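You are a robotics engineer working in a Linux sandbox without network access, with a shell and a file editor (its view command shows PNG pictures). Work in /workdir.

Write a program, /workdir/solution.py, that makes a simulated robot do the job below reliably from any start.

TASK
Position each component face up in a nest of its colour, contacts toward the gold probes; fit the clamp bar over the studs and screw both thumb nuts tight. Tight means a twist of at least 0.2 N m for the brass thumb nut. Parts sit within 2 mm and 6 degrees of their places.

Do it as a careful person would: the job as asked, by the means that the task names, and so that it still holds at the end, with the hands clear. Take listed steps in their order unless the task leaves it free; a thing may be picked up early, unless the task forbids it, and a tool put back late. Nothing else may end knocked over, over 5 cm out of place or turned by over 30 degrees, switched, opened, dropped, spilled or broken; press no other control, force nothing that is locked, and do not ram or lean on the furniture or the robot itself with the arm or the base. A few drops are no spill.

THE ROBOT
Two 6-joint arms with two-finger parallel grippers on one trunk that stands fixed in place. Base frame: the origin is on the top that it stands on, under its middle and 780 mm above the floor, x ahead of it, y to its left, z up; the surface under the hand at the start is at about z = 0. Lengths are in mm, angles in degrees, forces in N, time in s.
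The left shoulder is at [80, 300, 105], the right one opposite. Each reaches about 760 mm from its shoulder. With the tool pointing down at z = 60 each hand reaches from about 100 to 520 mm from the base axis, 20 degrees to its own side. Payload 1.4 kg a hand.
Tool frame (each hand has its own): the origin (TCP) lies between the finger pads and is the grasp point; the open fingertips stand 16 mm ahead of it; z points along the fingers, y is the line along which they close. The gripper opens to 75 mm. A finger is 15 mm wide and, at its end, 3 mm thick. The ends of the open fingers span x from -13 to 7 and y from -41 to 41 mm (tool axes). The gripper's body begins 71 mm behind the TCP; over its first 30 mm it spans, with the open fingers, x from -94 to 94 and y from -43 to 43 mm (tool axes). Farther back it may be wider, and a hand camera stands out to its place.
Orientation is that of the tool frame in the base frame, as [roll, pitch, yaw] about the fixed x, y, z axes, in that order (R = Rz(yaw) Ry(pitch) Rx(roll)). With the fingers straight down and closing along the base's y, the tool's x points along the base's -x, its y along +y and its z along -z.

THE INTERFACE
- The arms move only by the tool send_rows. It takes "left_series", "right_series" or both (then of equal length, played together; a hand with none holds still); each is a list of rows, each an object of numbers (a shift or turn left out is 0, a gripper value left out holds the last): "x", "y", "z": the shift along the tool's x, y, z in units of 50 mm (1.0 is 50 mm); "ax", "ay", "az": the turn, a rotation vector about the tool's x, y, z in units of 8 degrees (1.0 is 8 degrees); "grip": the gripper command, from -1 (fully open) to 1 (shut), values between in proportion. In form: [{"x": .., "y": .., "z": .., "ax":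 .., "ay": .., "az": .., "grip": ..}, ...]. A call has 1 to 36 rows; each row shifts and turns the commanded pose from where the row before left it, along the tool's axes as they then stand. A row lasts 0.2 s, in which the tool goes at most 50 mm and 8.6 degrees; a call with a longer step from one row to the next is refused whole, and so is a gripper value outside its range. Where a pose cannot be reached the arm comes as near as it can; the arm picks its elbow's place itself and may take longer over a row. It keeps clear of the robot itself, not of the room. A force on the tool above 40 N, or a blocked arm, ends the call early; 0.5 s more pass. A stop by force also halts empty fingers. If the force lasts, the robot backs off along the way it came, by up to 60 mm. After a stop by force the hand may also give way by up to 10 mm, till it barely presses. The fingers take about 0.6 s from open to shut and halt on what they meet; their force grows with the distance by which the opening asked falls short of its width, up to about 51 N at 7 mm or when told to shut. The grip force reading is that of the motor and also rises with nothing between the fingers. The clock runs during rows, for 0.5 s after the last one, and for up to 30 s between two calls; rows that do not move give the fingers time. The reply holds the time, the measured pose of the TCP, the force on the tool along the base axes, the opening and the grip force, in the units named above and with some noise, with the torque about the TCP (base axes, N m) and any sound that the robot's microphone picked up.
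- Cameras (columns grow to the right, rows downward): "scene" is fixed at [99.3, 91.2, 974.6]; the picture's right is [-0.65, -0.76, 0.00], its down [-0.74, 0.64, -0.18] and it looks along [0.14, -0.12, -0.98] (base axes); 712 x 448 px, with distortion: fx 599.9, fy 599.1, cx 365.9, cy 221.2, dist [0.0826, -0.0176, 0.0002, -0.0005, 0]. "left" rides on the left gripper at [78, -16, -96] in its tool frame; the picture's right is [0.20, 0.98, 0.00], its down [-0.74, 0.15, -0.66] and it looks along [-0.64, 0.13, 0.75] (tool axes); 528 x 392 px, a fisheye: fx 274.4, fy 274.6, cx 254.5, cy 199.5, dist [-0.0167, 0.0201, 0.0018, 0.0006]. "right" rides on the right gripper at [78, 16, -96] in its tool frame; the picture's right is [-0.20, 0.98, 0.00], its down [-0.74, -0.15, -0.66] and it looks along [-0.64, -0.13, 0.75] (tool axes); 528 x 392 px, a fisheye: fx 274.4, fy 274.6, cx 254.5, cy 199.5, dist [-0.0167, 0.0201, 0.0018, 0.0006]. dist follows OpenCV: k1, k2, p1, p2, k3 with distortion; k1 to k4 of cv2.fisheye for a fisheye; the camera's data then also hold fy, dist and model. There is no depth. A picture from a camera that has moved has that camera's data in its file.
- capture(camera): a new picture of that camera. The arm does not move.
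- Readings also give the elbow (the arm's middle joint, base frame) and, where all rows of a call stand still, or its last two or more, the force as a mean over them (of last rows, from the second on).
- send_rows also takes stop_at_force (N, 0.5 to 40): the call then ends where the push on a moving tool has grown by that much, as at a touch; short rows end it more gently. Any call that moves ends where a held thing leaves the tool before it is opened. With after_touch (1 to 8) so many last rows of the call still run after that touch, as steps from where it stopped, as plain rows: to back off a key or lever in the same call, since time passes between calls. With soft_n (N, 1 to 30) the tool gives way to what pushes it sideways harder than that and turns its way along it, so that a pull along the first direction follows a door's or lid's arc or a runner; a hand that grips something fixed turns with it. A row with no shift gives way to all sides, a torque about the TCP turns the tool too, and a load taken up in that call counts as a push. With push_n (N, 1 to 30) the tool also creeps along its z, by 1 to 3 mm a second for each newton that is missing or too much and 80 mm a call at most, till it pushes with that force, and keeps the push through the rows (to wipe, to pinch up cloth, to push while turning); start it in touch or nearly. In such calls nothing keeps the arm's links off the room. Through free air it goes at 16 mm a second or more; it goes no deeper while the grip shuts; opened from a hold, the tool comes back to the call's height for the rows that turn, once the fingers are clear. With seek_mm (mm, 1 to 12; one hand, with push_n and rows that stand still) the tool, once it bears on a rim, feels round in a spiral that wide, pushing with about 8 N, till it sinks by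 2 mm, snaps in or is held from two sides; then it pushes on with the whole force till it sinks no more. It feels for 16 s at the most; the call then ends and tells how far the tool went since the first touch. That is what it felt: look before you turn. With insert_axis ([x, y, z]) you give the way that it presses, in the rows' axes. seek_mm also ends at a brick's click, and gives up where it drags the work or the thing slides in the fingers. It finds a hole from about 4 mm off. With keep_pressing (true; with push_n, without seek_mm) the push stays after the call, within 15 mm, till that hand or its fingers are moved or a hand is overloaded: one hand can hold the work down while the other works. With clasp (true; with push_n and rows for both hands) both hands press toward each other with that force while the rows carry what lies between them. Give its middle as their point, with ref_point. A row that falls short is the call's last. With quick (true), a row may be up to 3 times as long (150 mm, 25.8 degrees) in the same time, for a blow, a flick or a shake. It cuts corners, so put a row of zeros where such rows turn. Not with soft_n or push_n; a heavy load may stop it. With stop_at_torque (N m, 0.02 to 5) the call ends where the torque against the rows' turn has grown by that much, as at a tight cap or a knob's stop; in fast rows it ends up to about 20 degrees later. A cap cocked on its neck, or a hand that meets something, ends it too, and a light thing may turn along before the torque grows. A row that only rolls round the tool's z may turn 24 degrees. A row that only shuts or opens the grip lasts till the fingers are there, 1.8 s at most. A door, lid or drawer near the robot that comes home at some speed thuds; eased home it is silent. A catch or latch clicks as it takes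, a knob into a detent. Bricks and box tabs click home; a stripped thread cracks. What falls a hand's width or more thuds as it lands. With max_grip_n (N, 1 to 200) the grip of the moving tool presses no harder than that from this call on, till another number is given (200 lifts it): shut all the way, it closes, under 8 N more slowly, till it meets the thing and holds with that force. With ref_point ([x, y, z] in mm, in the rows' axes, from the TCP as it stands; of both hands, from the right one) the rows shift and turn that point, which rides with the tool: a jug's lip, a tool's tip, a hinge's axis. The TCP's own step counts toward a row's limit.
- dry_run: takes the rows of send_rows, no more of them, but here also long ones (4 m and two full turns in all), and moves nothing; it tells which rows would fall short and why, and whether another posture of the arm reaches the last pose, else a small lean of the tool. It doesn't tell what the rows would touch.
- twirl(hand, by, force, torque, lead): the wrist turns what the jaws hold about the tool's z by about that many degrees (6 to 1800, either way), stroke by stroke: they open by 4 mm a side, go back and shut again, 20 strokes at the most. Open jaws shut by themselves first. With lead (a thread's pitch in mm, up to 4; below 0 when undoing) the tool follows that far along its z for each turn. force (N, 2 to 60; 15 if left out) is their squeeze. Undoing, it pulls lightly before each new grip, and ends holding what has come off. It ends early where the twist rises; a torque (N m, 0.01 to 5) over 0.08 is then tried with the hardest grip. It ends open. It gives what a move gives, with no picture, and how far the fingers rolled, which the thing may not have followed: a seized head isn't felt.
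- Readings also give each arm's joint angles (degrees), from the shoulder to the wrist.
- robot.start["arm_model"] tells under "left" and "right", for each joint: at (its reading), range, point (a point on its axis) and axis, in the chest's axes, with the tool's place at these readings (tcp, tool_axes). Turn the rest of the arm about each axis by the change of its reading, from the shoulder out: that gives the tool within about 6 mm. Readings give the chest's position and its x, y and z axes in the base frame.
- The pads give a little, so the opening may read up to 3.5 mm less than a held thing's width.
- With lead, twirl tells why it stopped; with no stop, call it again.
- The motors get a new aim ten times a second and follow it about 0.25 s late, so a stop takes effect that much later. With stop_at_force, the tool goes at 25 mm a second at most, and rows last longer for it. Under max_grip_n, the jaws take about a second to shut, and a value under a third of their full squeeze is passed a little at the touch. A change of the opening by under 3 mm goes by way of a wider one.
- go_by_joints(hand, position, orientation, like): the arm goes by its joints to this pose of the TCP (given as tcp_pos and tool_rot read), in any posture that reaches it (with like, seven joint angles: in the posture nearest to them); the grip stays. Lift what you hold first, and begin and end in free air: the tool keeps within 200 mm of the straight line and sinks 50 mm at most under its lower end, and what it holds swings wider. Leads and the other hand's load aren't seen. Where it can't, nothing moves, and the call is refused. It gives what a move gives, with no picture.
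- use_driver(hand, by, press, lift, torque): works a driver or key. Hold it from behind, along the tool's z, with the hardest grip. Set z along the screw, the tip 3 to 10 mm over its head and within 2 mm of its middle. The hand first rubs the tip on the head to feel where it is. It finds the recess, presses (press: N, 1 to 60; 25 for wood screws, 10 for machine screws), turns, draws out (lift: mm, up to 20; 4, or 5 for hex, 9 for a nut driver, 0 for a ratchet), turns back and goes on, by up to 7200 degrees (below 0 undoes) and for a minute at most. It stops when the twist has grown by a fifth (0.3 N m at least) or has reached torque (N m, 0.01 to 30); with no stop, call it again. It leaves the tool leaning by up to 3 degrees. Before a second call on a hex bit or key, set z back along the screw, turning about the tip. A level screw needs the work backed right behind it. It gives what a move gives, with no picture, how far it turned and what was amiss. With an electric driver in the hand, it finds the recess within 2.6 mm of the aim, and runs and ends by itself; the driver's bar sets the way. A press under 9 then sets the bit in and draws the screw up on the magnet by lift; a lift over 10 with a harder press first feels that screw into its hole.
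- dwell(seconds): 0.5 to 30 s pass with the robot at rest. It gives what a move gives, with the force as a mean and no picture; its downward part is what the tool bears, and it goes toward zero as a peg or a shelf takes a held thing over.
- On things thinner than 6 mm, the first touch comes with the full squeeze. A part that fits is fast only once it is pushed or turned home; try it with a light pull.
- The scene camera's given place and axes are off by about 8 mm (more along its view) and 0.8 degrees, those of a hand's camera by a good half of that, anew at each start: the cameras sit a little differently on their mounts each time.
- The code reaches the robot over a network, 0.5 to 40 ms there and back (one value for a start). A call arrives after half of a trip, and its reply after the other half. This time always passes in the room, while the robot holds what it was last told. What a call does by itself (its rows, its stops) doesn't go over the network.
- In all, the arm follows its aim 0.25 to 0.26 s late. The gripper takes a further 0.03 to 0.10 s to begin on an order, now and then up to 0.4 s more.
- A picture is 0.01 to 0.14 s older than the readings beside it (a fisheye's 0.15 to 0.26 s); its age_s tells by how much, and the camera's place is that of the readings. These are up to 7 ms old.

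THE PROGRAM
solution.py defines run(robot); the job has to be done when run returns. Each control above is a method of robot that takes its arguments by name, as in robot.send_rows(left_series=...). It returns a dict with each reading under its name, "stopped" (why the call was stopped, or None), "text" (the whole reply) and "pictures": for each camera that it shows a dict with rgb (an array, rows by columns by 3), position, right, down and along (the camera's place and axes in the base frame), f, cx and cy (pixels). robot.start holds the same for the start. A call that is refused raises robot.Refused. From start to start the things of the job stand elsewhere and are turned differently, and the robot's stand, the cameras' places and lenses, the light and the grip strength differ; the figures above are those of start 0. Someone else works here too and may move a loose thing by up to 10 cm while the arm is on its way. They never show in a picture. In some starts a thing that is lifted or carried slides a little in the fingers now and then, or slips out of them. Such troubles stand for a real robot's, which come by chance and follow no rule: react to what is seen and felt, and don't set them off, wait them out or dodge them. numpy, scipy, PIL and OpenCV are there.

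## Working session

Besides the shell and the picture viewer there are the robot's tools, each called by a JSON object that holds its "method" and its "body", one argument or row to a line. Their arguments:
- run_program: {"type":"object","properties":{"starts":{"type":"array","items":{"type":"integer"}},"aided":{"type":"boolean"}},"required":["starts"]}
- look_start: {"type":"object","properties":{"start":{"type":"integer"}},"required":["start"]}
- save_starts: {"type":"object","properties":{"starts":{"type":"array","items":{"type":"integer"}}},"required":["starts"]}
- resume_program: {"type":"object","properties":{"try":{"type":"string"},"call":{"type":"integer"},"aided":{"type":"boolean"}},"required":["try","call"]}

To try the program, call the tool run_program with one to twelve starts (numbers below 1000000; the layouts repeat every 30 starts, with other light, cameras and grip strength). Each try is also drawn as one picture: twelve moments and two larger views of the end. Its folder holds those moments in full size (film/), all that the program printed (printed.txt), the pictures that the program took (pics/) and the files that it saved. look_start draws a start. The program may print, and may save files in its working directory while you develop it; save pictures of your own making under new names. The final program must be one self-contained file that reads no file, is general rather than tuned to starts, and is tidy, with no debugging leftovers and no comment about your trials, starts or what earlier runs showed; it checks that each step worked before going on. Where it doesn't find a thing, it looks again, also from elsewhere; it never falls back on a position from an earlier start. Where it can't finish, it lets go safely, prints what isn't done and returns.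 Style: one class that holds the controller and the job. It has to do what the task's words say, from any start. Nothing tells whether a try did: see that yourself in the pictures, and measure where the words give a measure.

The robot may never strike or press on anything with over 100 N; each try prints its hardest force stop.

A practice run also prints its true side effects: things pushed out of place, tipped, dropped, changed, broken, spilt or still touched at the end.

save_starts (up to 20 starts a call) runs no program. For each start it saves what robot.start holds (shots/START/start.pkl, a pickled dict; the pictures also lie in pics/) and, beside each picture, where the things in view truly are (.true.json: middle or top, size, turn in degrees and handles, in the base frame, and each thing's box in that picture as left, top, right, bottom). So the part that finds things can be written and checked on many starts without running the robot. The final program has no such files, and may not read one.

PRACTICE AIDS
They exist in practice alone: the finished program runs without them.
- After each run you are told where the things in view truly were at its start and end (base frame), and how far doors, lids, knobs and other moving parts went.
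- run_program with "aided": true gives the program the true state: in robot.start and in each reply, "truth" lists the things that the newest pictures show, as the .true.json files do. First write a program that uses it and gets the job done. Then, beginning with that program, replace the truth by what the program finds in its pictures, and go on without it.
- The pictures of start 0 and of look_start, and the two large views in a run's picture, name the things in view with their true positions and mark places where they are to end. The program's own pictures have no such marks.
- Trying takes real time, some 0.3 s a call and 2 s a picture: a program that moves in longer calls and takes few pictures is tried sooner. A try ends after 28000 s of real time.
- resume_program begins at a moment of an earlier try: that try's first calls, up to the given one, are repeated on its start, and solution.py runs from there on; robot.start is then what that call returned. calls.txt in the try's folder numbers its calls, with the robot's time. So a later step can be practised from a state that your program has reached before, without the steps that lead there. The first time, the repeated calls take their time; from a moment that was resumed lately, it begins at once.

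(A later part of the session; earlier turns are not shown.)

```bash
cd /workdir && cp dev/built_v14.py solution.py; dev/sm 052
```

```text
== 052_start50

5 FIT red |r 180 0 0 0 0 13 0.1|S|S|S|A|S|
113 FIT yellow |l 180 0 0 0 0 29 0.01|S|A|
168 FIT yellow |l 0 0 0 0 0 29 0.16|A|S|
221 FIT blue |l 180 0 0 0 0 32 0.07|A|S|
272 FIT blue |S|l 90 15 0 0 0 14 0.05|spot 220 195|l 0 0 0 0 0 32 0.0|S|A|
354 FIT red |S|l 180 0 0 0 0 12 0.3|A|J|S|
412 FIT clamp bar|l 0 0 0 0 0 20 0.42|S|A|
451 FIT thumb nut|l 240 0 0 0 0 29 0.03|S|A|S|S|606 STOP 11 (left hand): the torque grew by the amount asked|twist [0.0 0.21 0.25 0.27 0.3 0.33 0.4 0.45 0.48]|S|
618 FIT thumb nut|l 150 15 0 0 0 23 0.32|S|spot 130 -105|S|l 180 0 0 0 0 20 0.0|S|A|S|795 STOP 11 (right hand): the torque grew by the amount asked|twist [0.0 0.16 0.23 0.3 0.31 0.36 0.39 0.48 0.51]|real 1285 cpu 76|
== 052_start71

5 FIT red |l 0 0 0 0 0 26 0.11|S|A|S|
83 FIT yellow |l 0 0 0 0 0 32 0.07|S|A|S|
137 FIT yellow |S|l 180 0 0 0 0 33 0.03|A|J|J|A|J|J|A|J|J|A|J|J|253 !! it does not go into its place|S|spot 145 -15|
267 FIT yellow |r 0 0 0 0 0 31 0.01|S|A|S|
343 FIT blue |l 0 0 0 0 0 31 0.0|A|S|
398 FIT blue |S|l 0 0 0 0 0 16 0.06|A|S|
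451 FIT red |S|l 90 15 0 0 0 29 0.04|spot 130 -105|l 0 0 0 0 0 17 0.0|A|
536 FIT clamp bar|S|l 180 0 0 0 0 31 0.39|S|A|
576 FIT thumb nut|l 240 0 0 0 0 34 0.05|S|A|S|S|731 STOP 12 (left hand): the torque grew by the amount asked|twist [0.0 0.15 0.22 0.3 0.31 0.4 0.43 0.48]|
741 FIT thumb nut|S|l 240 0 0 0 0 25 0.2|S|A|891 STOP 11 (right hand): the torque grew by the amount asked|twist [0.0 0.18 0.28 0.27 0.35 0.37 0.4 0.45 0.55]|S|real 1452 cpu 84|
== 052_start73

5 FIT red |S|l 180 0 0 0 0 28 0.26|S|A|
80 FIT yellow |l 0 0 0 0 0 19 0.01|94 !! it is no longer where it was seen|
98 FIT yellow |S|l 180 0 0 0 0 32 0.04|A|
153 FIT yellow |l 0 0 0 0 0 31 0.49|S|S|A|
212 FIT blue |l 0 0 0 0 0 26 0.25|A|
261 FIT blue |l 90 15 0 0 0 26 0.03|S|spot 160 -90|S|l 180 0 0 0 0 23 0.01|S|A|J|
347 FIT red |l 0 0 0 0 0 31 0.04|S|A|
400 FIT clamp bar|l 0 0 0 0 0 28 0.54|S|A|
440 FIT thumb nut|S|l 270 0 0 0 0 32 0.08|478 STOP 1 (left hand): the held thing left the tool|481 !! it is not in the fingers|
484 FIT thumb nut|S|l 0 0 0 0 0 31 0.02|S|A|644 STOP 12 (left hand): the torque grew by the amount asked|twist [0.0 0.12 0.18 0.22 0.19 0.14 0.22 0.28 0.34 0.32 0.32 0.38 0.48 0.53]|S|
661 FIT thumb nut|l 30 0 0 0 0 30 0.02|S|A|S|810 STOP 13 (left hand): the torque grew by the amount asked|twist [0.0 0.16 0.18 0.22 0.24 0.32 0.4 0.47 0.47]|S|real 1270 cpu 88|
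== 052_start74

5 FIT red |S|S|l 0 0 0 0 0 29 0.03|47 !! it is no longer where it was seen|
51 FIT red |l 0 0 0 0 0 29 0.02|A|S|
104 FIT yellow |l 180 0 0 0 0 30 0.1|A|
155 FIT yellow |S|l 270 -15 0 0 0 36 0.05|spot 145 150|l 0 0 0 0 0 29 0.01|A|
240 FIT blue |l 180 0 0 0 0 23 0.17|A|S|
292 FIT blue |l 180 0 0 0 0 28 0.11|A|
341 FIT red |l 90 -23 0 7 0 28 0.42|spot 340 240|l 0 0 0 0 0 27 0.02|A|
426 FIT clamp bar|l 180 0 0 0 0 17 0.48|S|A|
465 FIT thumb nut|l 30 0 0 0 0 28 0.04|A|621 STOP 12 (left hand): the torque grew by the amount asked|twist [0.0 0.13 0.21 0.21 0.28 0.32 0.38 0.37 0.33 0.24 0.28 0.31 0.46 0.53]|
637 FIT thumb nut|S|l 150 0 0 0 0 28 0.13|S|A|787 STOP 12 (left hand): the torque grew by the amount asked|twist [0.0 0.14 0.15 0.26 0.28 0.35 0.43 0.4 0.48 0.55]|S|real 1314 cpu 91|
== 052_start75

5 FIT red |l 180 0 0 0 0 31 0.18|A|
78 FIT blue |l 180 0 0 0 0 32 0.31|A|J|
130 FIT blue |r 0 0 0 0 0 14 0.08|S|S|S|A|
207 FIT yellow |S|r 0 0 0 0 0 5 0.19|S|A|
264 FIT yellow |l 270 0 0 0 0 30 0.01|spot 160 60|r 180 0 0 0 0 24 0.0|S|A|
345 FIT red |l 0 0 0 0 0 32 0.1|A|
406 FIT clamp bar|l 0 0 0 0 0 18 0.32|S|A|
448 FIT thumb nut|l 0 0 0 0 0 33 0.05|S|A|599 STOP 11 (left hand): the torque grew by the amount asked|twist [0.0 0.12 0.19 0.23 0.29 0.35 0.45 0.48]|S|
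610 FIT thumb nut|l 240 0 0 0 0 27 0.07|S|A|S|756 STOP 12 (right hand): the torque grew by the amount asked|twist [0.0 0.14 0.17 0.24 0.29 0.32 0.4 0.46 0.49]|S|real 1301 cpu 75|
== 052_start76

5 FIT red |S|l 180 0 0 0 0 24 0.15|S|A|S|
84 FIT blue |l 180 0 0 0 0 24 0.36|S|A|
138 FIT blue |l 0 0 0 0 0 31 0.06|155 !! it is no longer where it was seen|
159 FIT blue |l 0 0 0 0 0 33 0.08|S|A|S|
212 FIT yellow |S|l 270 -23 0 7 0 37 0.33|spot 160 -90|S|l 0 0 0 0 0 22 0.02|S|A|S|
294 FIT yellow |S|l 180 0 0 0 0 28 0.21|A|
344 FIT red |l 90 0 0 0 0 21 0.11|spot 355 -45|l 0 0 0 0 0 11 0.03|S|S|A|
428 FIT clamp bar|l 0 -12 0 0 13 17 0.3|S|447 !! there is no room to put it down|S|S|454 !! there is no room to put it down|spot 370 -75|
467 FIT clamp bar|S|S|r 180 0 0 0 0 24 0.22|S|A|
535 FIT thumb nut|l 30 0 0 0 0 32 0.06|S|S|A|694 STOP 12 (left hand): the torque grew by the amount asked|twist [0.0 0.1 0.2 0.25 0.29 0.4 0.39 0.35 0.25 0.19 0.32 0.37 0.49 0.52]|
710 FIT thumb nut|S|l 210 15 0 0 0 8 0.1|S|spot 160 -105|S|S|l 0 0 0 0 0 21 0.0|S|A|900 STOP 12 (left hand): the torque grew by the amount asked|twist [0.0 0.13 0.2 0.23 0.29 0.33 0.37 0.44 0.48]|real 1525 cpu 142|
== 052_start77

5 FIT red |S|l 180 0 0 0 0 22 0.35|A|J|
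84 FIT blue |l 0 0 0 0 0 36 0.16|S|A|
135 FIT blue |l 270 23 -33 0 0 21 0.16|S|171 !! it is not in the fingers|
175 FIT blue |l 180 -23 -18 0 -13 26 0.68|S|spot 145 30|l 180 0 0 0 0 33 0.0|A|J|
264 FIT yellow |l 180 0 0 0 0 28 0.08|A|
314 FIT yellow |S|l 0 0 0 0 0 35 0.05|S|A|J|S|
369 FIT red |l 180 0 0 0 0 20 0.07|A|J|S|
432 FIT clamp bar|l 0 0 0 0 0 16 0.5|S|S|A|
472 FIT thumb nut|l 210 0 0 0 0 12 0.03|S|A|S|S|622 STOP 11 (left hand): the torque grew by the amount asked|twist [0.0 0.17 0.23 0.25 0.32 0.36 0.47 0.47]|
632 FIT thumb nut|S|l 240 0 0 0 0 20 0.09|S|A|J|S|S|S|S|807 STOP 12 (right hand): the torque grew by the amount asked|twist [0.0 0.14 0.16 0.23 0.25 0.3 0.29 0.41 0.38 0.43 0.48]|S|real 1391 cpu 93|
== 052_start78

5 FIT red |l 180 0 0 0 0 31 0.15|A|J|S|
84 FIT yellow |S|l 0 0 0 0 0 31 0.06|S|A|
135 FIT yellow |l 270 0 0 0 0 28 0.05|S|spot 160 120|S|l 180 0 0 0 0 30 0.01|A|S|
214 FIT blue |l 0 0 0 0 0 30 0.3|S|A|J|S|
270 FIT blue |S|l 90 -15 0 0 0 31 0.06|spot 145 60|S|l 180 0 0 0 0 30 0.05|A|
347 FIT red |l 180 12 0 -7 0 8 0.2|S|spot 250 -30|r 180 0 0 0 0 28 0.01|S|S|S|S|A|
461 FIT clamp bar|l 0 0 0 0 0 28 0.53|S|S|A|
507 FIT thumb nut|l 240 0 0 0 0 28 0.14|S|A|S|S|663 STOP 11 (left hand): the torque grew by the amount asked|twist [0.0 0.15 0.21 0.26 0.29 0.36 0.36 0.42 0.51]|
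674 FIT thumb nut|S|l 60 0 0 0 0 30 0.1|S|A|S|S|1065 STOP 7 (left hand): the torque grew by the amount asked|twist [0.0]|1071 STOP 4 (left hand): the torque grew by the amount asked|twist [0.0 0.11 0.32 0.31 0.31 0.47 0.43]|S|S|real 1682 cpu 132|
== 052_start79

5 FIT red |S|S|l 0 0 0 0 0 16 0.08|A|J|
83 FIT blue |l 180 0 0 0 0 23 0.03|S|A|J|
137 FIT blue |l 0 0 0 0 0 32 0.17|A|J|J|
191 FIT yellow |l 0 0 0 0 0 29 0.13|A|
240 FIT yellow |l 180 0 0 0 0 26 0.04|A|
288 FIT red |l 270 -23 0 0 0 32 0.28|310 !! it is not in the fingers|
314 FIT red |l 270 -23 0 0 -13 31 0.07|spot 130 -105|S|l 180 0 0 0 0 12 0.0|A|
400 FIT clamp bar|l 0 -12 0 0 13 23 0.29|S|spot 355 0|S|l 0 0 0 0 0 18 0.0|S|A|
473 FIT thumb nut|l 240 0 0 0 0 28 0.07|S|A|S|629 STOP 11 (left hand): the torque grew by the amount asked|twist [0.0 0.11 0.16 0.24 0.32 0.31 0.25 0.22 0.29 0.45 0.42]|
642 FIT thumb nut|S|l 300 0 0 0 0 31 0.2|S|A|791 STOP 12 (left hand): the torque grew by the amount asked|twist [0.0 0.15 0.2 0.25 0.27 0.3 0.39 0.42 0.49]|S|real 1355 cpu 93|
== 052_start81

5 FIT red |S|l 180 0 0 0 0 34 0.1|A|
82 FIT blue |S|r 0 0 0 0 0 31 0.03|S|S|S|A|J|
165 FIT blue |l 90 0 0 0 0 28 0.04|S|spot 205 0|S|r 180 0 0 0 0 32 0.04|S|S|A|
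247 FIT yellow |l 0 0 -9 7 0 26 0.16|spot 145 -15|r 0 0 0 0 0 34 0.02|r 180 0 0 0 0 35 0.06|S|A|
421 FIT yellow |l 270 0 0 0 0 33 0.37|spot 235 135|S|r 0 0 0 0 0 13 0.05|S|A|S|
504 FIT red |r 180 0 0 0 0 16 0.28|spot 190 -135|r 0 0 0 0 0 35 0.04|S|A|S|
592 FIT clamp bar|l 180 0 0 0 -13 33 0.34|S|S|614 !! there is no room to put it down|S|S|621 !! there is no room to put it down|S|spot 160 -60|
635 FIT clamp bar|r 180 0 0 0 0 36 0.12|655 STOP 6 (right hand): the held thing left the tool|659 !! it is not in the fingers|
662 FIT clamp bar|r 0 0 0 0 0 20 0.02|675 !! it is no longer where it was seen|
678 FIT clamp bar|S|
685 FIT thumb nut|S|S|l 270 0 0 0 0 32 0.02|S|S|A|S|S|838 STOP 9 (right hand): the torque grew by the amount asked|twist [0.0 0.22 0.17 0.13 0.17 0.28 0.27 0.3 0.34 0.36 0.6 0.66]|S|
853 FIT thumb nut|S|r 60 0 0 0 0 22 0.06|A|1000 STOP 9 (right hand): the torque grew by the amount asked|twist [0.0 0.15 0.26 0.26 0.3 0.23 0.3 0.23 0.34 0.5 0.59]|S|real 1618 cpu 183|
== 052_start83

5 FIT red |S|l 180 0 0 0 0 34 0.01|A|
81 FIT yellow |l 270 0 0 0 0 29 0.03|spot 295 -90|S|l 0 0 0 0 0 8 0.01|A|J|
168 FIT yellow |l 0 0 0 0 0 33 0.07|A|
217 FIT blue |l 0 0 0 0 0 33 0.0|S|A|S|
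274 FIT blue |l 180 0 0 0 0 19 0.23|S|A|J|
332 FIT red |S|l 180 0 0 0 0 26 0.14|S|A|
391 FIT clamp bar|S|l 0 0 0 0 0 3 0.46|S|A|
434 FIT thumb nut|l 240 0 0 0 0 33 0.07|S|A|583 STOP 13 (left hand): the torque grew by the amount asked|twist [0.0 0.12 0.17 0.24 0.3 0.33 0.41 0.46]|S|
594 FIT thumb nut|l 210 0 0 0 0 27 0.03|S|A|S|763 STOP 11 (right hand): the torque grew by the amount asked|twist [0.0 0.06 0.17 0.22 0.27 0.26 0.3 0.34 0.41 0.42]|S|real 1256 cpu 81|
== 052_start84

5 FIT red |l 180 0 0 0 0 31 0.07|A|
78 FIT yellow |l 180 0 0 0 0 25 0.3|A|S|
128 FIT yellow |S|l 0 0 0 0 0 27 0.5|A|J|
182 FIT blue |l 90 0 0 0 0 28 0.04|spot 280 -90|l 180 0 0 0 0 11 0.0|S|A|
262 FIT blue |S|l 0 0 0 0 0 33 0.08|A|J|S|
316 FIT red |S|l 0 0 0 0 0 27 0.11|S|A|
370 FIT clamp bar|l 0 0 0 0 0 25 0.41|S|A|J|
412 FIT thumb nut|S|l 240 0 0 0 0 32 0.08|A|S|S|600 STOP 4 (left hand): the torque grew by the amount asked|twist [0.0 0.09 0.26 0.27 0.38 0.25 0.28 0.25 0.29 0.34 0.38 0.38 0.46 0.57]|
616 FIT thumb nut|S|l 30 0 0 0 0 32 0.08|A|S|767 STOP 11 (left hand): the torque grew by the amount asked|twist [0.0 0.12 0.16 0.21 0.29 0.3 0.4 0.45 0.49]|S|real 1233 cpu 74|
```

```bash
cd /workdir && W=220 dev/lg 052_start81 592 700
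```

```text
[592 635]    fixture [ 1.5   1.21  1.21  0.17 -0.44  0.02] 0.99 155
[592 635]   check red component [ 0.55 -0.24  0.6   1.2  -1.71 -0.89] 0.97 T29/0
[592 635]    fixture [ 0.74  0.63  0.78 -0.12 -0.37  0.19] 0.98 177
[592 635]   check blue component [ 0.14  0.65 -0.91  1.04 -1.2  -0.32] 0.96 T29/0
[592 635]    fixture [ 0.74  0.63  0.78 -0.12 -0.37  0.19] 0.98 177
[592 635]   check blue component [ 1.02  0.21  1.66  1.11 -2.3  -1.14] 0.97 T29/0
[592 635]    fixture [ 0.74  0.63  0.78 -0.12 -0.37  0.19] 0.98 177
[592 635]   check yellow component [ 1.12  0.68  1.67 -0.24 -2.37 -0.78] 0.97 T29/0
[592 635]    fixture [ 0.74  0.63  0.78 -0.12 -0.37  0.19] 0.98 177
[592 635]   check yellow component [ 0.72  0.57 -0.97 -0.68 -2.89 -1.41] 0.97 T29/0
[592 635]    fixture [ 0.74  0.63  0.78 -0.12 -0.37  0.19] 0.98 177
[592 635]   check red component [ 0.46  0.01 -0.57  0.73 -2.36 -0.72] 0.96 T29/0
[592 635] CHECKPOINT s592
[592 635] FIT clamp bar
[592 635]   scene guesses [([353.0, 140.0], 1.0)]
[598 648]   lookout [353.46 139.9    2.33] left
[598 648]    cand [349.38 135.98   3.18   1.15   0.21  89.54] 1.0
[598 648]    cand [349.41 136.     3.11   1.06   0.25  89.51] 1.0
[598 648]   plan []
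[598 648]   plan [('r', 0, -15, 0, 0, 0, 25, 0.46, (50, 0.93), None, -63), ('l', 180, 0, 0, 0, 0, 32, 0.56, (30, 0.73), None, -64), ('l', 0, 0, 0, 0, 0, 5, 0.57, (28, 0.97), None, -73), ('l', 180, -15, 0, 0, 0, 39, 0.6, 
[598 648]   plan [('l', 180, 0, 0, 0, -13, 33, 0.34, (30, 0.74), None, -38), ('l', 180, -12, 0, 0, -13, 39, 0.33, (10, 0.7), None, -41), ('l', 0, -12, -18, 0, 0, 15, 0.4, (34, 0.94), None, -62), ('r', 0, -15, 0, 0, 0, 25
[599 648]   chosen ('l', 180, 0, 0, 0, -13, 33, 0.34, (30, 0.74), None, -38)
[600 648]    SYNC [-2.57  1.09  1.39 -0.15 -0.35 -0.07]
[604 662]   pick 1 [350.02 136.8    3.23   0.11   0.39 -90.61] 1.0
[607 664]   pick 1 [349.14 136.85   3.36   0.05   0.55 -90.57] 0.93
[610 666]   pick 1 [349.05 136.95   3.64  -0.03   0.72 -90.5 ] 0.89
[611 667]    settle [-0.6   1.1   0.52 -0.16 -0.08  0.13]
[612 669]   width 39.6 50.7
[613 671]    SYNC [-0.97  1.34 -6.83 -0.82 -0.31 -0.01]
[614 671] TROUBLE fitting the clamp bar there is no room to put it down
[615 684]    SYNC [-0.64  2.13 -5.6  -0.5  -0.3  -0.11]
[617 696]    SYNC [-0.92  1.8  -4.73 -0.4  -0.3  -0.01]
[621 703] scene [ 308.08 -147.12    0.      0.      0.     73.04]
[621 703] bins [(array([254., 255.]), array([405., 357.])), (array([249., 384.]), array([402., 484.]))]
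[621 703] TROUBLE fitting the clamp bar there is no room to put it down
[621 703]    SYNC [ 0.01  1.19 -3.2   0.03 -0.58 -0.26]
[623 704]   spot [ 160.  -60.    0.   -0.   -0. -150.]
[627 714]   blocked 0.0
[628 716]   lower [-0.89  0.22  8.95] [0.0, 0.4, -0.7]
[629 718]   lower [ 0.03 -0.95  2.12] [0.6, -2.5, 2.6]
[635 729] scene [ 308.03 -147.25    0.      0.      0.     72.9 ]
[635 729] bins [(array([254., 255.]), array([405., 357.])), (array([249., 384.]), array([402., 484.]))]
[635 729] FIT clamp bar
[639 737]   lookout [160.01 -61.03   2.16] left
[639 737]    cand [ 159.05  -61.96    1.76   -0.51    0.09 -148.91] 1.0
[639 737]    cand [159.05 -61.96   1.76   0.08   0.37  31.1 ] 1.0
[639 737]    cand [ 159.05  -61.96    1.76   -0.51    0.09 -148.91] 1.0
[639 737]   plan []
[639 737]   plan [('r', 180, 0, 0, 0, 0, 36, 0.12, (48, 0.64), 20, 20), ('l', 0, 0, 0, 0, 0, 29, 0.1, (59, 0.57), None, 4), ('l', 180, 0, 0, 0, 0, 15, 0.12, (48, 0.64), None, 3), ('l', 0, -15, 0, 0, 0, 34, 0.1, (53, 0.51
[639 737]   chosen ('r', 180, 0, 0, 0, 0, 36, 0.12, (48, 0.64), 20, 20)
[646 752]   pick 1 [160.52 -59.28   1.83   0.43  -0.77  31.17] 1.0
[649 755]   pick 1 [160.54 -60.04   2.     0.73  -0.64  31.02] 0.96
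[652 756]   pick 1 [159.76 -59.89   2.23   0.63  -0.69  31.2 ] 0.85
[653 758]    settle [ 0.08  0.25  0.57 -0.07 -0.03 -0.05]
[654 759]   width 39.6 51.3
[655 761] STOP stopped in row 6 (right hand): the held thing left the tool; the commanded pose is now the measured one []
[659 766] TROUBLE fitting the clamp bar it is not in the fingers
[662 772] scene [ 308.11 -147.14    0.      0.      0.     73.01]
[662 772] bins [(array([254., 255.]), array([406., 357.])), (array([248., 384.]), array([402., 484.]))]
[662 772] FIT clamp bar
[666 778]    fixture [-0.2  -0.31  0.41 -0.04 -0.32 -0.12] 0.97 173
[666 778]   check clamp bar [ 0.13 -0.65 -0.41 -1.03 -2.21  0.71] 0.5 T
[669 781]   lookout [ 308.78 -149.3    72.37] right
[669 781]    cand [ 308.41 -146.6    53.85    3.54    4.12   72.21] 0.56
[670 781]   plan []
[670 781]   plan [('r', 0, 0, 0, 0, 0, 20, 0.02, (21, 0.14), 20, 37), ('r', 0, -15, 0, 0, 0, 30, 0.02, (21, 0.12), None, 7), ('r', 0, -23, 0, 0, 0, 36, 0.02, (21, 0.1), None, 5), ('r', 0, 15, 0, 0, 0, 8, 0.04, (22, 0.27)
[671 781]   chosen ('r', 0, 0, 0, 0, 0, 20, 0.02, (21, 0.14), 20, 37)
[675 786]   pick 7 [ 313.87 -146.11   53.81    2.6     4.26   72.83] 0.34
[675 786] TROUBLE fitting the clamp bar it is no longer where it was seen
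[678 792] scene [ 308.   -147.23    0.      0.      0.     72.93]
[678 792] bins [(array([254., 255.]), array([405., 357.])), (array([249., 384.]), array([402., 484.]))]
[678 792] FIT clamp bar
[679 796]    SYNC [ 2.47 -0.14  1.52  0.01  0.48 -0.54]
[683 799]    fixture [-0.13 -0.63  0.48 -0.05 -0.31 -0.09] 0.98 176
[683 799]   check clamp bar [ 0.17 -0.13 -0.62  0.35 -1.59  0.42] 0.52 T
[685 800]    fixture [-0.09 -0.59  0.42 -0.07 -0.23 -0.07] 0.97 113
[685 800]   check clamp bar [ 0.2  -0.28 -0.25 -0.47 -1.45  0.08] 0.52 T
[685 800] CHECKPOINT s685
[685 800] FIT thumb nut
[685 800]   scene guesses [([288.0, 114.0], 0.87), ([323.0, -0.0], 0.84), ([572.0, -262.0], 0.36)]
[685 800]    SYNC [-2.42 -1.54  2.08  0.01  0.29 -0.16]
[689 810]    SYNC [ 3.84  1.53 -1.73 -0.18  0.1   0.09]
[693 813]   lookout [288.48 114.4    1.48] left
[693 813]    cand [287.32 112.38   0.7   -0.48  -1.03  33.35] 0.93
[693 813]    cand [287.01 112.47   0.91  -0.01   0.    33.36] 0.93
[693 813]    cand [286.95 112.51   1.01  -0.02  -0.    -0.01] 0.93
[697 813]   plan []
[697 813]   plan [('l', 270, 0, 0, 0, 0, 32, 0.02, (39, 0.03), 11, 40), ('l', 210, 0, 0, 0, 0, 33, 0.03, (35, 0.13), 11, 38), ('l', 180, 0, 0, 0, 0, 20, 0.03, (54, 0.2), 11, 38), ('l', 330, 0, 0, 0, 0, 32, 0.04, (82, 0.2
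[698 813]   chosen ('l', 270, 0, 0, 0, 0, 32, 0.02, (39, 0.03), 11, 40)
[699 813]    SYNC [-2.37  1.09  1.48 -0.21 -0.27 -0.01]
```

```bash
cd /workdir && wc -l src/*.py && sed -n 1,420p src/d_job.py
```

```text
  455 src/a_base.py
  325 src/b_parts.py
  113 src/c_arm.py
  975 src/d_job.py
 1868 total


# -------------------------------------------------------------------------------- the job

CLEAR = 74.0                                # fingers and load travel above this height
NEAREST = 155.0                             # and no nearer than this to the arm's base
DRAWN_IN = 190.0                            # this near to its base, an arm swings clear of everything
MOST_LEAN, STEEP_LEAN = 24.0, 36.0          # of the tool near the table; steep to right a fallen part
EDGE_LEAN = 47.0                            # toward the camera, to stand an upturned component on its edge
MOST_LEAD = np.array([7, 7, 10, 2.5, 2.5, 2.5])     # of the commanded pose over a blocked tool
SNUG, TIGHT, FIRM = 0.16, 0.29, 0.4         # twists as read, in N m, with room for the joints' friction
BODY_TOUCH = 0.5                            # a tilting torque, in N m, that no touch at the fingertips gives
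LEVELS = (2.0, 19.0, 31.0, 43.0, 55.0)      # at which a loose part may lie: on the table, on the fixture
ATTEMPTS = 8
SLACKS = (6.0, 8.0, 3.0, 0.0)               # room that the tool must have around a pose, attempt by attempt
# For each kind of part: the height of the fingertips above its underside, the quality of a fit
# that counts as seeing it, how far above its place it meets the guides or studs, and the heights
# above its place below which it is pressed in turn.
GRIP_HEIGHT = {"component": 0.7, "upturned": 0.0, "bar": 2.5, "nut": 7.5}
SURE = {"component": 0.85, "upturned": 0.65, "bar": 0.55, "nut": 0.85}
ENTRY = {"component": GUIDE_TOP - NEST_FLOOR, "bar": STUD_TOP - COLLAR_TOP,
         "nut": STUD_TOP - COLLAR_TOP - SIZE["bar"][2]}
STAGES = {"component": [1.3], "bar": [21.0, 12.0, 2.0], "nut": [10.0]}
FACE = {"component": LABEL_TOP, "nut": 14.0}        # how high on a small part lies what the camera sees


def make_part(kind, name, places, colour=None):
    """A part with the places, in the fixture's frame, of which it is to take one."""
    return Record(kind=kind, name=name, colour=colour, places=places, pose=None)


def lean_limit(tilt):
    """How far the tool may lean in taking up or setting down a part that is tilted so far."""
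    return STEEP_LEAN if abs(tilt) > 52 else MOST_LEAN


class Job:
    """Drives the arms, one at a time, through the whole job."""

    def __init__(self, robot):
        self.robot = robot
        self.reading = robot.start
        self.arms = [make_arm(robot.start, hand) for hand in ("left", "right")]
        self.scene = None                   # the latest view of the scene camera
        self.ground = None                  # the table's colour
        self.fixture = None
        self.seen = None                    # the fixture as the hand that holds a part last saw it
        self.colours = []                   # of the nests
        self.misses = []                    # the tool poses at which a pick or a fit failed
        self.held = None                    # the part in the hand
        self.fitted = []                    # the parts that are in their places
        self.upturned = make_part("upturned", "upturned component", [], "black")    # if one was lost
        self.verdicts = {}                  # whether an arm could go to a tool pose
        self.slack = SLACKS[0]

    # ---- moving

    def read(self, name):
        return self.reading[f"{self.arm.hand}_{name}"]

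    def tool(self):
        """The true pose of the tool at work."""
        return true_pose(posture(self.arm, read_pose(self.reading, self.arm.hand)), self.arm.errors)

    def yaw(self):
        return yaw_of(self.tool() @ pose(ry=180))

    def rows(self, poses, stride, turn=8.4):
        """Rows that lead the commanded pose through these nominal poses."""
        rows, start = [], self.arm.command
        for end in poses:
            whole = unpose(inv(start) @ end)
            count = int(max(norm(whole[:3]) / stride, norm(whole[3:]) / turn)) + 1
            way = [between(start, end, share) for share in np.linspace(0, 1, count + 1)]
            for before, after in zip(way, way[1:]):
                step = unpose(inv(before) @ after) / [50, 50, 50, 8, 8, 8]
                rows.append(dict(zip(("x", "y", "z", "ax", "ay", "az"), step.round(7).tolist())))
            start = end
        return rows

    def play(self, poses, stride=30.0, opening=None, **options):
        """Go through nominal poses and come to rest. Tells whether nothing cut that short."""
        arm = self.arm
        rows = self.rows(list(poses) + [poses[-1]], stride)
        if opening is not None:
            rows[0]["grip"] = float(np.clip(1 - 2 * opening / FULL_OPENING, -1, 1))
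        arm.command, arm.parked = poses[-1], False
        for first in range(0, len(rows), 36):
            self.reading = self.robot.send_rows(**{arm.hand + "_series": rows[first:first + 36]}, **options)
            if self.reading["stopped"] or "out of reach" in self.reading["text"]:
                log("STOP", self.reading["stopped"], [l for l in self.reading["text"].split("\n") if "reach" in l])  # dev
                arm.command = read_pose(self.reading, arm.hand)
                return False
        return True

    def jaws(self, opening, **options):
        self.play([self.arm.command], opening=opening, **options)

    def move(self, goal, **options):
        """Move the tool straight to a true pose."""
        return self.play([nominal_pose(self.arm, goal)], **options)

    def nudge(self, goal, gain=1.0, **options):
        """Shift the commanded pose by what the tool still lacks to a true pose."""
        now, wanted = read_pose(self.reading, self.arm.hand), nominal_pose(self.arm, goal)
        lead = unpose(inv(wanted) @ self.arm.command @ inv(now) @ between(now, wanted, gain))
        return self.play([wanted @ pose(*np.clip(lead, -MOST_LEAD, MOST_LEAD))], **options)

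    def settle(self, goal, within):
        """Work against the joints' friction until the tool stands at a true pose."""
        for _ in range(3):
            miss = unpose(inv(goal) @ self.tool())
            log("   settle", miss)  # dev
            if np.all(np.abs(miss) < within):
                break
            self.nudge(goal, 0.7)

    def hover(self, tool, clear=CLEAR):
        """The pose above a tool pose at which fingers and load are clear, leaning if reach needs it."""
        points = np.concatenate(finger_solids(FULL_OPENING))
        if self.held:
            points = np.r_[points, apply(self.held.in_hand, corners(SIZE[self.held.kind]))]
        outward, across = pose(rz=bearing(self.arm, tool[:3, 3]))[:3, :2].T
        for lean in range(0, 46, 3):
            above = turn_about(tool[:3, 3], across, -lean) @ tool
            above[:3, 3] += outward * max(0.0, NEAREST - distance(self.arm, tool[:3, 3]))
            above[2, 3] += max(0.0, clear - apply(above, points)[:, 2].min())
            if reach_margin(self.arm, above) > 2:
                return above
        raise Trouble("a place is out of reach")

    def touching(self, tool, point):
        """A pose like this one with the fingertips at a point, leaning if reach needs it."""
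        return with_tips_at(self.hover(with_tips_at(tool, point), 0.0), point)

    def keep_step(self):
        """In free air: if the commanded pose has strayed from the tool, set it to where the tool is."""
        here = read_pose(self.reading, self.arm.hand)
        if norm(unpose(inv(here) @ self.arm.command) / [3, 3, 4, 1, 1, 1]) > 1:
            log("   SYNC", unpose(inv(here) @ self.arm.command))  # dev
            with contextlib.suppress(self.robot.Refused):
                self.reading = self.robot.go_by_joints(hand=self.arm.hand, position=list(self.read("tcp_pos")),
                                                       orientation=list(self.read("tool_rot")))
                self.arm.command = here

    def rise(self):
        """Lift the hand clear of everything."""
        now = self.tool()
        above = self.hover(now)
        if above[2, 3] > now[2, 3] + 4:
            upright = pose(z=min(25.0, above[2, 3] - now[2, 3])) @ now
            way = [upright, above] if reach_margin(self.arm, upright) > 1 else [above]
            self.play([nominal_pose(self.arm, frame) for frame in way], stride=20.0)
        self.keep_step()

    def route(self, goal):
        """Nominal poses along which the joints turn evenly to a true pose; the shoulder makes up for any dip."""
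        arm = self.arm
        start, end = (inverse(arm, frame)[0] for frame in (arm.command, nominal_pose(arm, goal)))
        way = np.linspace(start, end, int(np.abs(end - start).max() / 16) + 2)
        tips = [apply(forward(arm, joints)[0], TIP * UP) for joints in way]
        floor = min(tips[0][2], tips[-1][2])
        way[:, 1] -= np.degrees([max(floor - tip[2], 0.0) / distance(arm, tip) for tip in tips])
        return [forward(arm, joints)[0] for joints in way[1:]]

    def can_go(self, tool, arm=None):
        """Whether an arm keeps clear of the robot on its way down to a true pose, and around it.

        For the arm that is not at work, only what was refused before is ruled out.
        """
        arm = arm or self.arm
        key = (arm.hand, self.slack, tool.round(1).tobytes())
        if arm is self.arm:
            self.verdicts[key] = False
            with contextlib.suppress(Trouble):
                around = [pose(*shift) @ tool for shift in self.slack * (circle(6) - UP / 2)]
                way = self.route(self.hover(tool)) + [nominal_pose(arm, frame) for frame in [tool] + around]
                reply = self.robot.dry_run(**{arm.hand + "_series": self.rows(way, 500, 60)})
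                if "fall short" in reply["text"]: log("   dry", reply["text"][-150:])  # dev
                self.verdicts[key] = "fall short" not in reply["text"]
        return self.verdicts.get(key, True)

    def swing(self, yaw):
        """Draw the arm in and turn it to a bearing, but no farther toward the trunk than it is safe to."""
        base = self.arm.points[0]
        yaw = max(yaw, -50) if base[1] > 0 else min(yaw, 50)
        self.play(self.route(pose(*base[:2], rz=yaw) @ pointing_down(DRAWN_IN, 0, 125)), 45.0)

    def travel(self, tool, clear=CLEAR, opening=FULL_OPENING):
        """Go to the hover pose above a tool pose; an empty hand opens on the way."""
        if self.arm.parked:
            self.swing(bearing(self.arm, tool[:3, 3]))
        self.rise()
        way = self.route(self.hover(tool, clear))
        return self.play(way) if self.held else self.play(way, 45.0, opening)

    def park(self):
        self.rise()
        self.swing(bearing(self.arm, self.tool()[:3, 3]))
        self.swing(75 * np.sign(self.arm.points[0, 1]))
        self.arm.parked = True

    def use(self, arm):
        """Hand the work over to an arm, with the other one out of its way."""
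        if arm is not self.arm and not self.arm.parked:
            self.park()
        self.arm = arm
        if not arm.calibrated:
            self.calibrate()

    # ---- looking

    def look(self):
        """A view of the hand's camera, without the fingers. Pictures lag, so the arm rests first."""
        self.reading = self.robot.dwell(seconds=0.5)
        arm, tool = self.arm, self.tool()
        picture = self.robot.capture(camera=arm.hand)["pictures"][arm.hand]
        view = make_view(picture, tool @ arm.mount, arm.balance)
        return masked(view, [apply(tool, solid) for solid in finger_solids(self.read("gripper_width"))], 2)

    def look_down_on(self, spot, turn=0.0):
        """A view of a spot, from the hand that is best placed for it."""
        self.use(min(self.arms, key=lambda arm: max(distance(arm, spot), 465) - (arm is self.arm)))
        above = pointing_down(min(distance(self.arm, spot) - 20, 450), 0, spot[2], turn)
        self.travel(pose(*self.arm.points[0, :2], rz=bearing(self.arm, spot)) @ above)
        return self.look()

    def look_at_scene(self):
        """Park both arms, take a new view of the scene camera and see where the fixture stands."""
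        at_work = self.arm
        for self.arm in sorted(self.arms, key=lambda arm: arm is not at_work):
            if not self.arm.parked:
                self.park()
        self.arm = at_work
        picture = self.robot.capture(camera="scene")["pictures"]["scene"]
        view = make_view(picture, given_pose(picture))
        spotted = spot_fixture(view, self.fixture, any(part.kind == "bar" for part in self.fitted))
        log("scene", None if spotted is None else unpose(spotted))  # dev
        if spotted is not None and (self.fixture is None or norm(unpose(inv(self.fixture) @ spotted)) > 6):
            self.fixture = spotted
        if self.fixture is None:
            raise Trouble("the fixture was not found")
        self.scene = make_view(picture, view.pose, white_balance(view, self.fixture))
        near_table = pixels(view, plane_grid(80, 250, 10) + [130, 0, 0])
        self.ground = np.median(sample(self.scene.rgb, near_table), (0, 1))
        self.colours = self.colours or nest_colours(self.scene, self.fixture)
        log("bins", [(b.min(0)[:2].round(), b.max(0)[:2].round()) for b in bin_solids(self.scene)])  # dev

    def fit_fixture(self, view, prior, spread, reaches):
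        loaded = [np.sort(apply(part.place, corners(SIZE[part.kind])), 0)[[0, -1]] for part in self.fitted]
        return fit_outline(view, lambda frame: fixture_outline(view, frame, self.colours, loaded),
                           prior, spread, reaches)

    def calibrate(self):
        """Find the errors of the arm at work and its camera's mount from views of the fixture."""
        arm, shots = self.arm, []
        toward = pose(*arm.points[0, :2], rz=bearing(arm, self.fixture[:3, 3]))
        reach = min(distance(arm, self.fixture[:3, 3]), 420.0)
        for short, yaw, sideways, forwards in ((0, 95, 0, 0), (90, 80, 0, 0), (0, 45, 12, 0), (70, 10, 0, -12),
                                               (0, -10, 0, 0), (0, -45, -12, 0), (90, -80, 0, 0), (0, -95, 0, 0)):
            over = toward @ pointing_down(max(reach - short, 170.0), 0, 0, yaw)
            self.travel(over @ pose(35, rx=sideways, ry=forwards), 90.0)
            shots.append((posture(arm, read_pose(self.reading, arm.hand)), self.look()))
        mean = {**shots[0][1].lens, "rgb": np.mean([view.lens["rgb"] for _, view in shots], 0)}
        arm.mount, share = fit_mount(make_view(mean, arm.mount), self.read("gripper_width"))
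        log("mount", unpose(arm.mount), share)  # dev
        sightings, balances = [], []
        for stance, view in shots:
            roughs = (align_nests(view, self.fixture @ pose(rz=turn), self.colours) for turn in (-8, 0, 8))
            found, share, count = max((self.fit_fixture(view, rough, [15, 15, 15, 5, 5, 5], (16, 12, 8, 4, 2))
                                       for rough in roughs), key=lambda fit: fit[2])
            log(" cal", unpose(inv(self.fixture) @ found), share, count)  # dev
            if share > 0.75 and count > 60:
                sightings.append((stance, self.fixture @ inv(found) @ view.pose @ inv(arm.mount)))
                balances.append(white_balance(view, found))
        if len(sightings) < 4:
            raise Trouble("the hand's camera did not show the fixture clearly")
        arm.errors, arm.calibrated = fit_errors(sightings), True
        arm.balance = arm.balance * np.median(balances, 0)
        log("errors", arm.hand, len(sightings), arm.errors, np.abs([unpose(inv(b) @ true_pose(a, arm.errors)) for a, b in sightings]).max(0))  # dev
        mark(self, "cal")  # dev

    def seen_fixture(self, view):
        """Where the fixture lies in this view, which makes up for what calibration left over."""
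        if self.held:
            view = masked(view, [apply(self.tool() @ self.held.in_hand, corners(SIZE[self.held.kind]))])
        found, share, _ = self.fit_fixture(view, self.fixture, [2.5, 2.5, 2, 0.5, 0.5, 0.5], (10, 5, 3, 2))
        if share < 0.85:
            moved, better, _ = self.fit_fixture(view, self.fixture, [8, 8, 3, 1, 1, 4], (16, 10, 5, 3, 2))
            log("   wide", round(share, 2), round(better, 2))  # dev
            if better > share + 0.05:
                found, share = moved, better
        log("   fixture", unpose(inv(self.fixture) @ found), round(share, 2), _)  # dev
        if share < 0.6:
            raise Trouble("the fixture is not where it was")
        if norm(unpose(inv(self.fixture) @ found)[[0, 1, 5]]) > 5:
            self.fixture = pose(*found[:2, 3], rz=yaw_of(found))
        return found

    def without_lookalikes(self, view, part):
        """The view without the plate's rim for the bar, and without what else looks like brass for a nut."""
        if part.kind == "bar":
            rim = rectangle(PLATE[2] * UP, PLATE, np.linspace(-1, 1, 7).repeat(2)[1:-1])[:, 0]
            return masked(view, apply(self.fixture, rim).reshape(-1, 2, 3), 6)
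        if part.kind != "nut":
            return view
        solids = [corners((NEST[0], 10, 14)) + [x, 29 * np.sign(y), PLATE[2]]
                  for (x, y), colour in zip(NESTS, self.colours) if colour == "yellow"]
        solids += [apply(other.place, hull_points("nut"))
                   for other in self.fitted if other.kind == "nut" and other is not part]
        return masked(view, [apply(self.fixture, solid) for solid in solids], 2)

    def at_fixture(self, frame, margin=0.0):
        """Whether a pose lies over the fixture's plate or within a margin of it."""
        return np.all(np.abs(apply(inv(self.fixture), frame[:3, 3])[:2]) < PLATE[:2] + margin)

    def visible(self, view, part, hint):
        """The poses of the loose parts like this one in a view of the hand's camera."""
        view, length = self.without_lookalikes(view, part), SIZE[part.kind][0]
        guesses = [hint]
        for height in LEVELS if self.at_fixture(hint, 3 * length) else LEVELS[:1]:
            below = pose(*hint[:2, 3], height, rz=yaw_of(hint))
            guesses += [guess for guess in guess_parts(view, part.kind, part.colour, height) + [below]
                        if height == LEVELS[0] or self.at_fixture(guess, length)]
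        fits = [locate(view, part.kind, guess) for guess in guesses if norm((guess - view.pose)[:2, 3]) < 300]
        known, found = [self.fixture @ other.place for other in self.fitted if other.name == part.name], []
        for frame, quality in sorted(fits, key=lambda pair: -pair[1]):
            if quality > 0.5: log("   cand", unpose(frame), round(quality, 2))  # dev
            if part.kind == "component" and self.at_fixture(frame, 13) and not white_on_black(view, frame):
                continue
            spots = pixels(view, [each[:3, 3] for each in [frame] + known + found])
            if quality > SURE[part.kind] and np.all(norm(spots[1:] - spots[0], axis=1) > 18):
                found.append(at_rest(view, part.kind, frame))
        return found

    def lookouts(self, part):
        """Poses worth a look for a part: where it was last, what the scene shows, then all around."""
        on_fixture = [self.fixture @ pose(x) for x in (-45, 45)]
        if part.pose is not None:
            yield from [part.pose] + (on_fixture if self.at_fixture(part.pose, 30) else [])
        for fresh in (False, True):
            if fresh:
                self.look_at_scene()
            guesses = [fit_part(self.scene, part.kind, guess, [4, 4, 1, 1, 1, 8])
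                       for guess in guess_parts(self.scene, part.kind, part.colour, LEVELS[0])
                       if not self.at_fixture(guess)]
            log("  scene guesses", [(g[:2, 3].round().tolist(), round(float(q), 2)) for g, q in guesses])  # dev
            for guess, quality in sorted(guesses, key=lambda pair: -pair[1]):
                if quality > (0.3 if fresh else 0.6):
                    yield guess
        yield from on_fixture
        for arm, yaw in itertools.product(self.arms, range(75, -51, -25)):
            yield pose(*arm.points[0, :2], rz=yaw * np.sign(arm.points[0, 1])) @ pose(DRAWN_IN + 20, z=100)

    def align_scene(self, part):
        """Make the scene camera agree with the hand's around a loose part that both show."""
        for guess in guess_parts(self.scene, part.kind, part.colour, LEVELS[0]):
            shift = (part.pose - guess)[:2, 3]
            if norm(shift) < 15 and not self.at_fixture(guess):
                self.scene.pose = pose(*shift) @ self.scene.pose
                return

    def could_lie(self, part, frame):
        """Whether a pose is within reach and, as much else is black, near where an upturned part was lost."""
        in_reach = min(distance(arm, frame[:3, 3]) for arm in self.arms) < 520
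        return in_reach and (part.kind != "upturned" or norm((frame - part.pose)[:2, 3]) < 160)

    def find(self, part):
        """Look for a loose part of the right kind and colour. Notes its pose and gives a close view, or None."""
        for hint in (each for each in self.lookouts(part) if self.could_lie(part, each)):
            for last in (False, True):
                spot = hint[:3, 3]
                view = self.look_down_on(spot)
                log("  lookout", spot, self.arm.hand)  # dev
                hint = min((each for each in self.visible(view, part, hint) if self.could_lie(part, each)),
                           key=lambda frame: norm(frame[:3, 3] - spot), default=None)
                if hint is None:
                    break
                if last or norm(hint[:3, 3] - spot) < 40:
                    part.pose = hint
                    self.align_scene(part)
                    return view
        return None

    # ---- planning

    def grasps(self, kind, leans, twists=(0,), shifts=((0, 0),)):
        """The ways to hold a part, each with the tool's pose in the part's frame.

        A twisted grasp or one shifted off centre is for parts that lie too near the robot for any other.
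        """
        toward_camera = 15.0 if kind == "bar" else 0.0
        return [Record(yaw=yaw, lean=lean, awkward=abs(twist) * (1 + abs(x) / 7) + abs(x) + abs(y) / 2,
                       dbg=(yaw, lean, twist, x, y),  # dev
                       opening=2 * SIZE[kind][int(yaw % 180 == 0)] + 13 + 0.4 * abs(twist) + 2 * abs(y),
                       tool=pointing_down(0, 0, GRIP_HEIGHT[kind] + 3 + (kind != "nut") * abs(lean) / 12, yaw + twist)
                       @ pose(toward_camera + x, y, ry=lean) @ pose(z=3 - TIP))
                for yaw in range(0, 360, {"bar": 180, "nut": 30}.get(kind, 90))
                for lean, twist, (x, y) in itertools.product(leans, twists, shifts)]

    def free_places(self, part):
        return [place for place in part.places
                if all(norm((place - other.place)[:3, 3]) > 1 for other in self.fitted)]

    def missed(self, tool):
        """How often work at about this tool pose has failed."""
        return sum(norm(unpose(inv(miss) @ tool)) < 10 for miss in self.misses)

    def finishes(self, part):
        """The arms and grasps with which a part can be fitted, and the free place for each.

        They are upright ones, unless all of those have failed or are out of reach. An upturned
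        component has no place yet: it takes a steep grasp to turn it over.
        """
        if part.kind == "upturned":
            return [Record(arm=arm, place=pose(), grasp=grasp, margin=0)
                    for arm in self.arms for grasp in self.grasps(part.kind, [STEEP_LEAN])]
        options = []
        for arm, place, grasp in itertools.product(self.arms, self.free_places(part),
```

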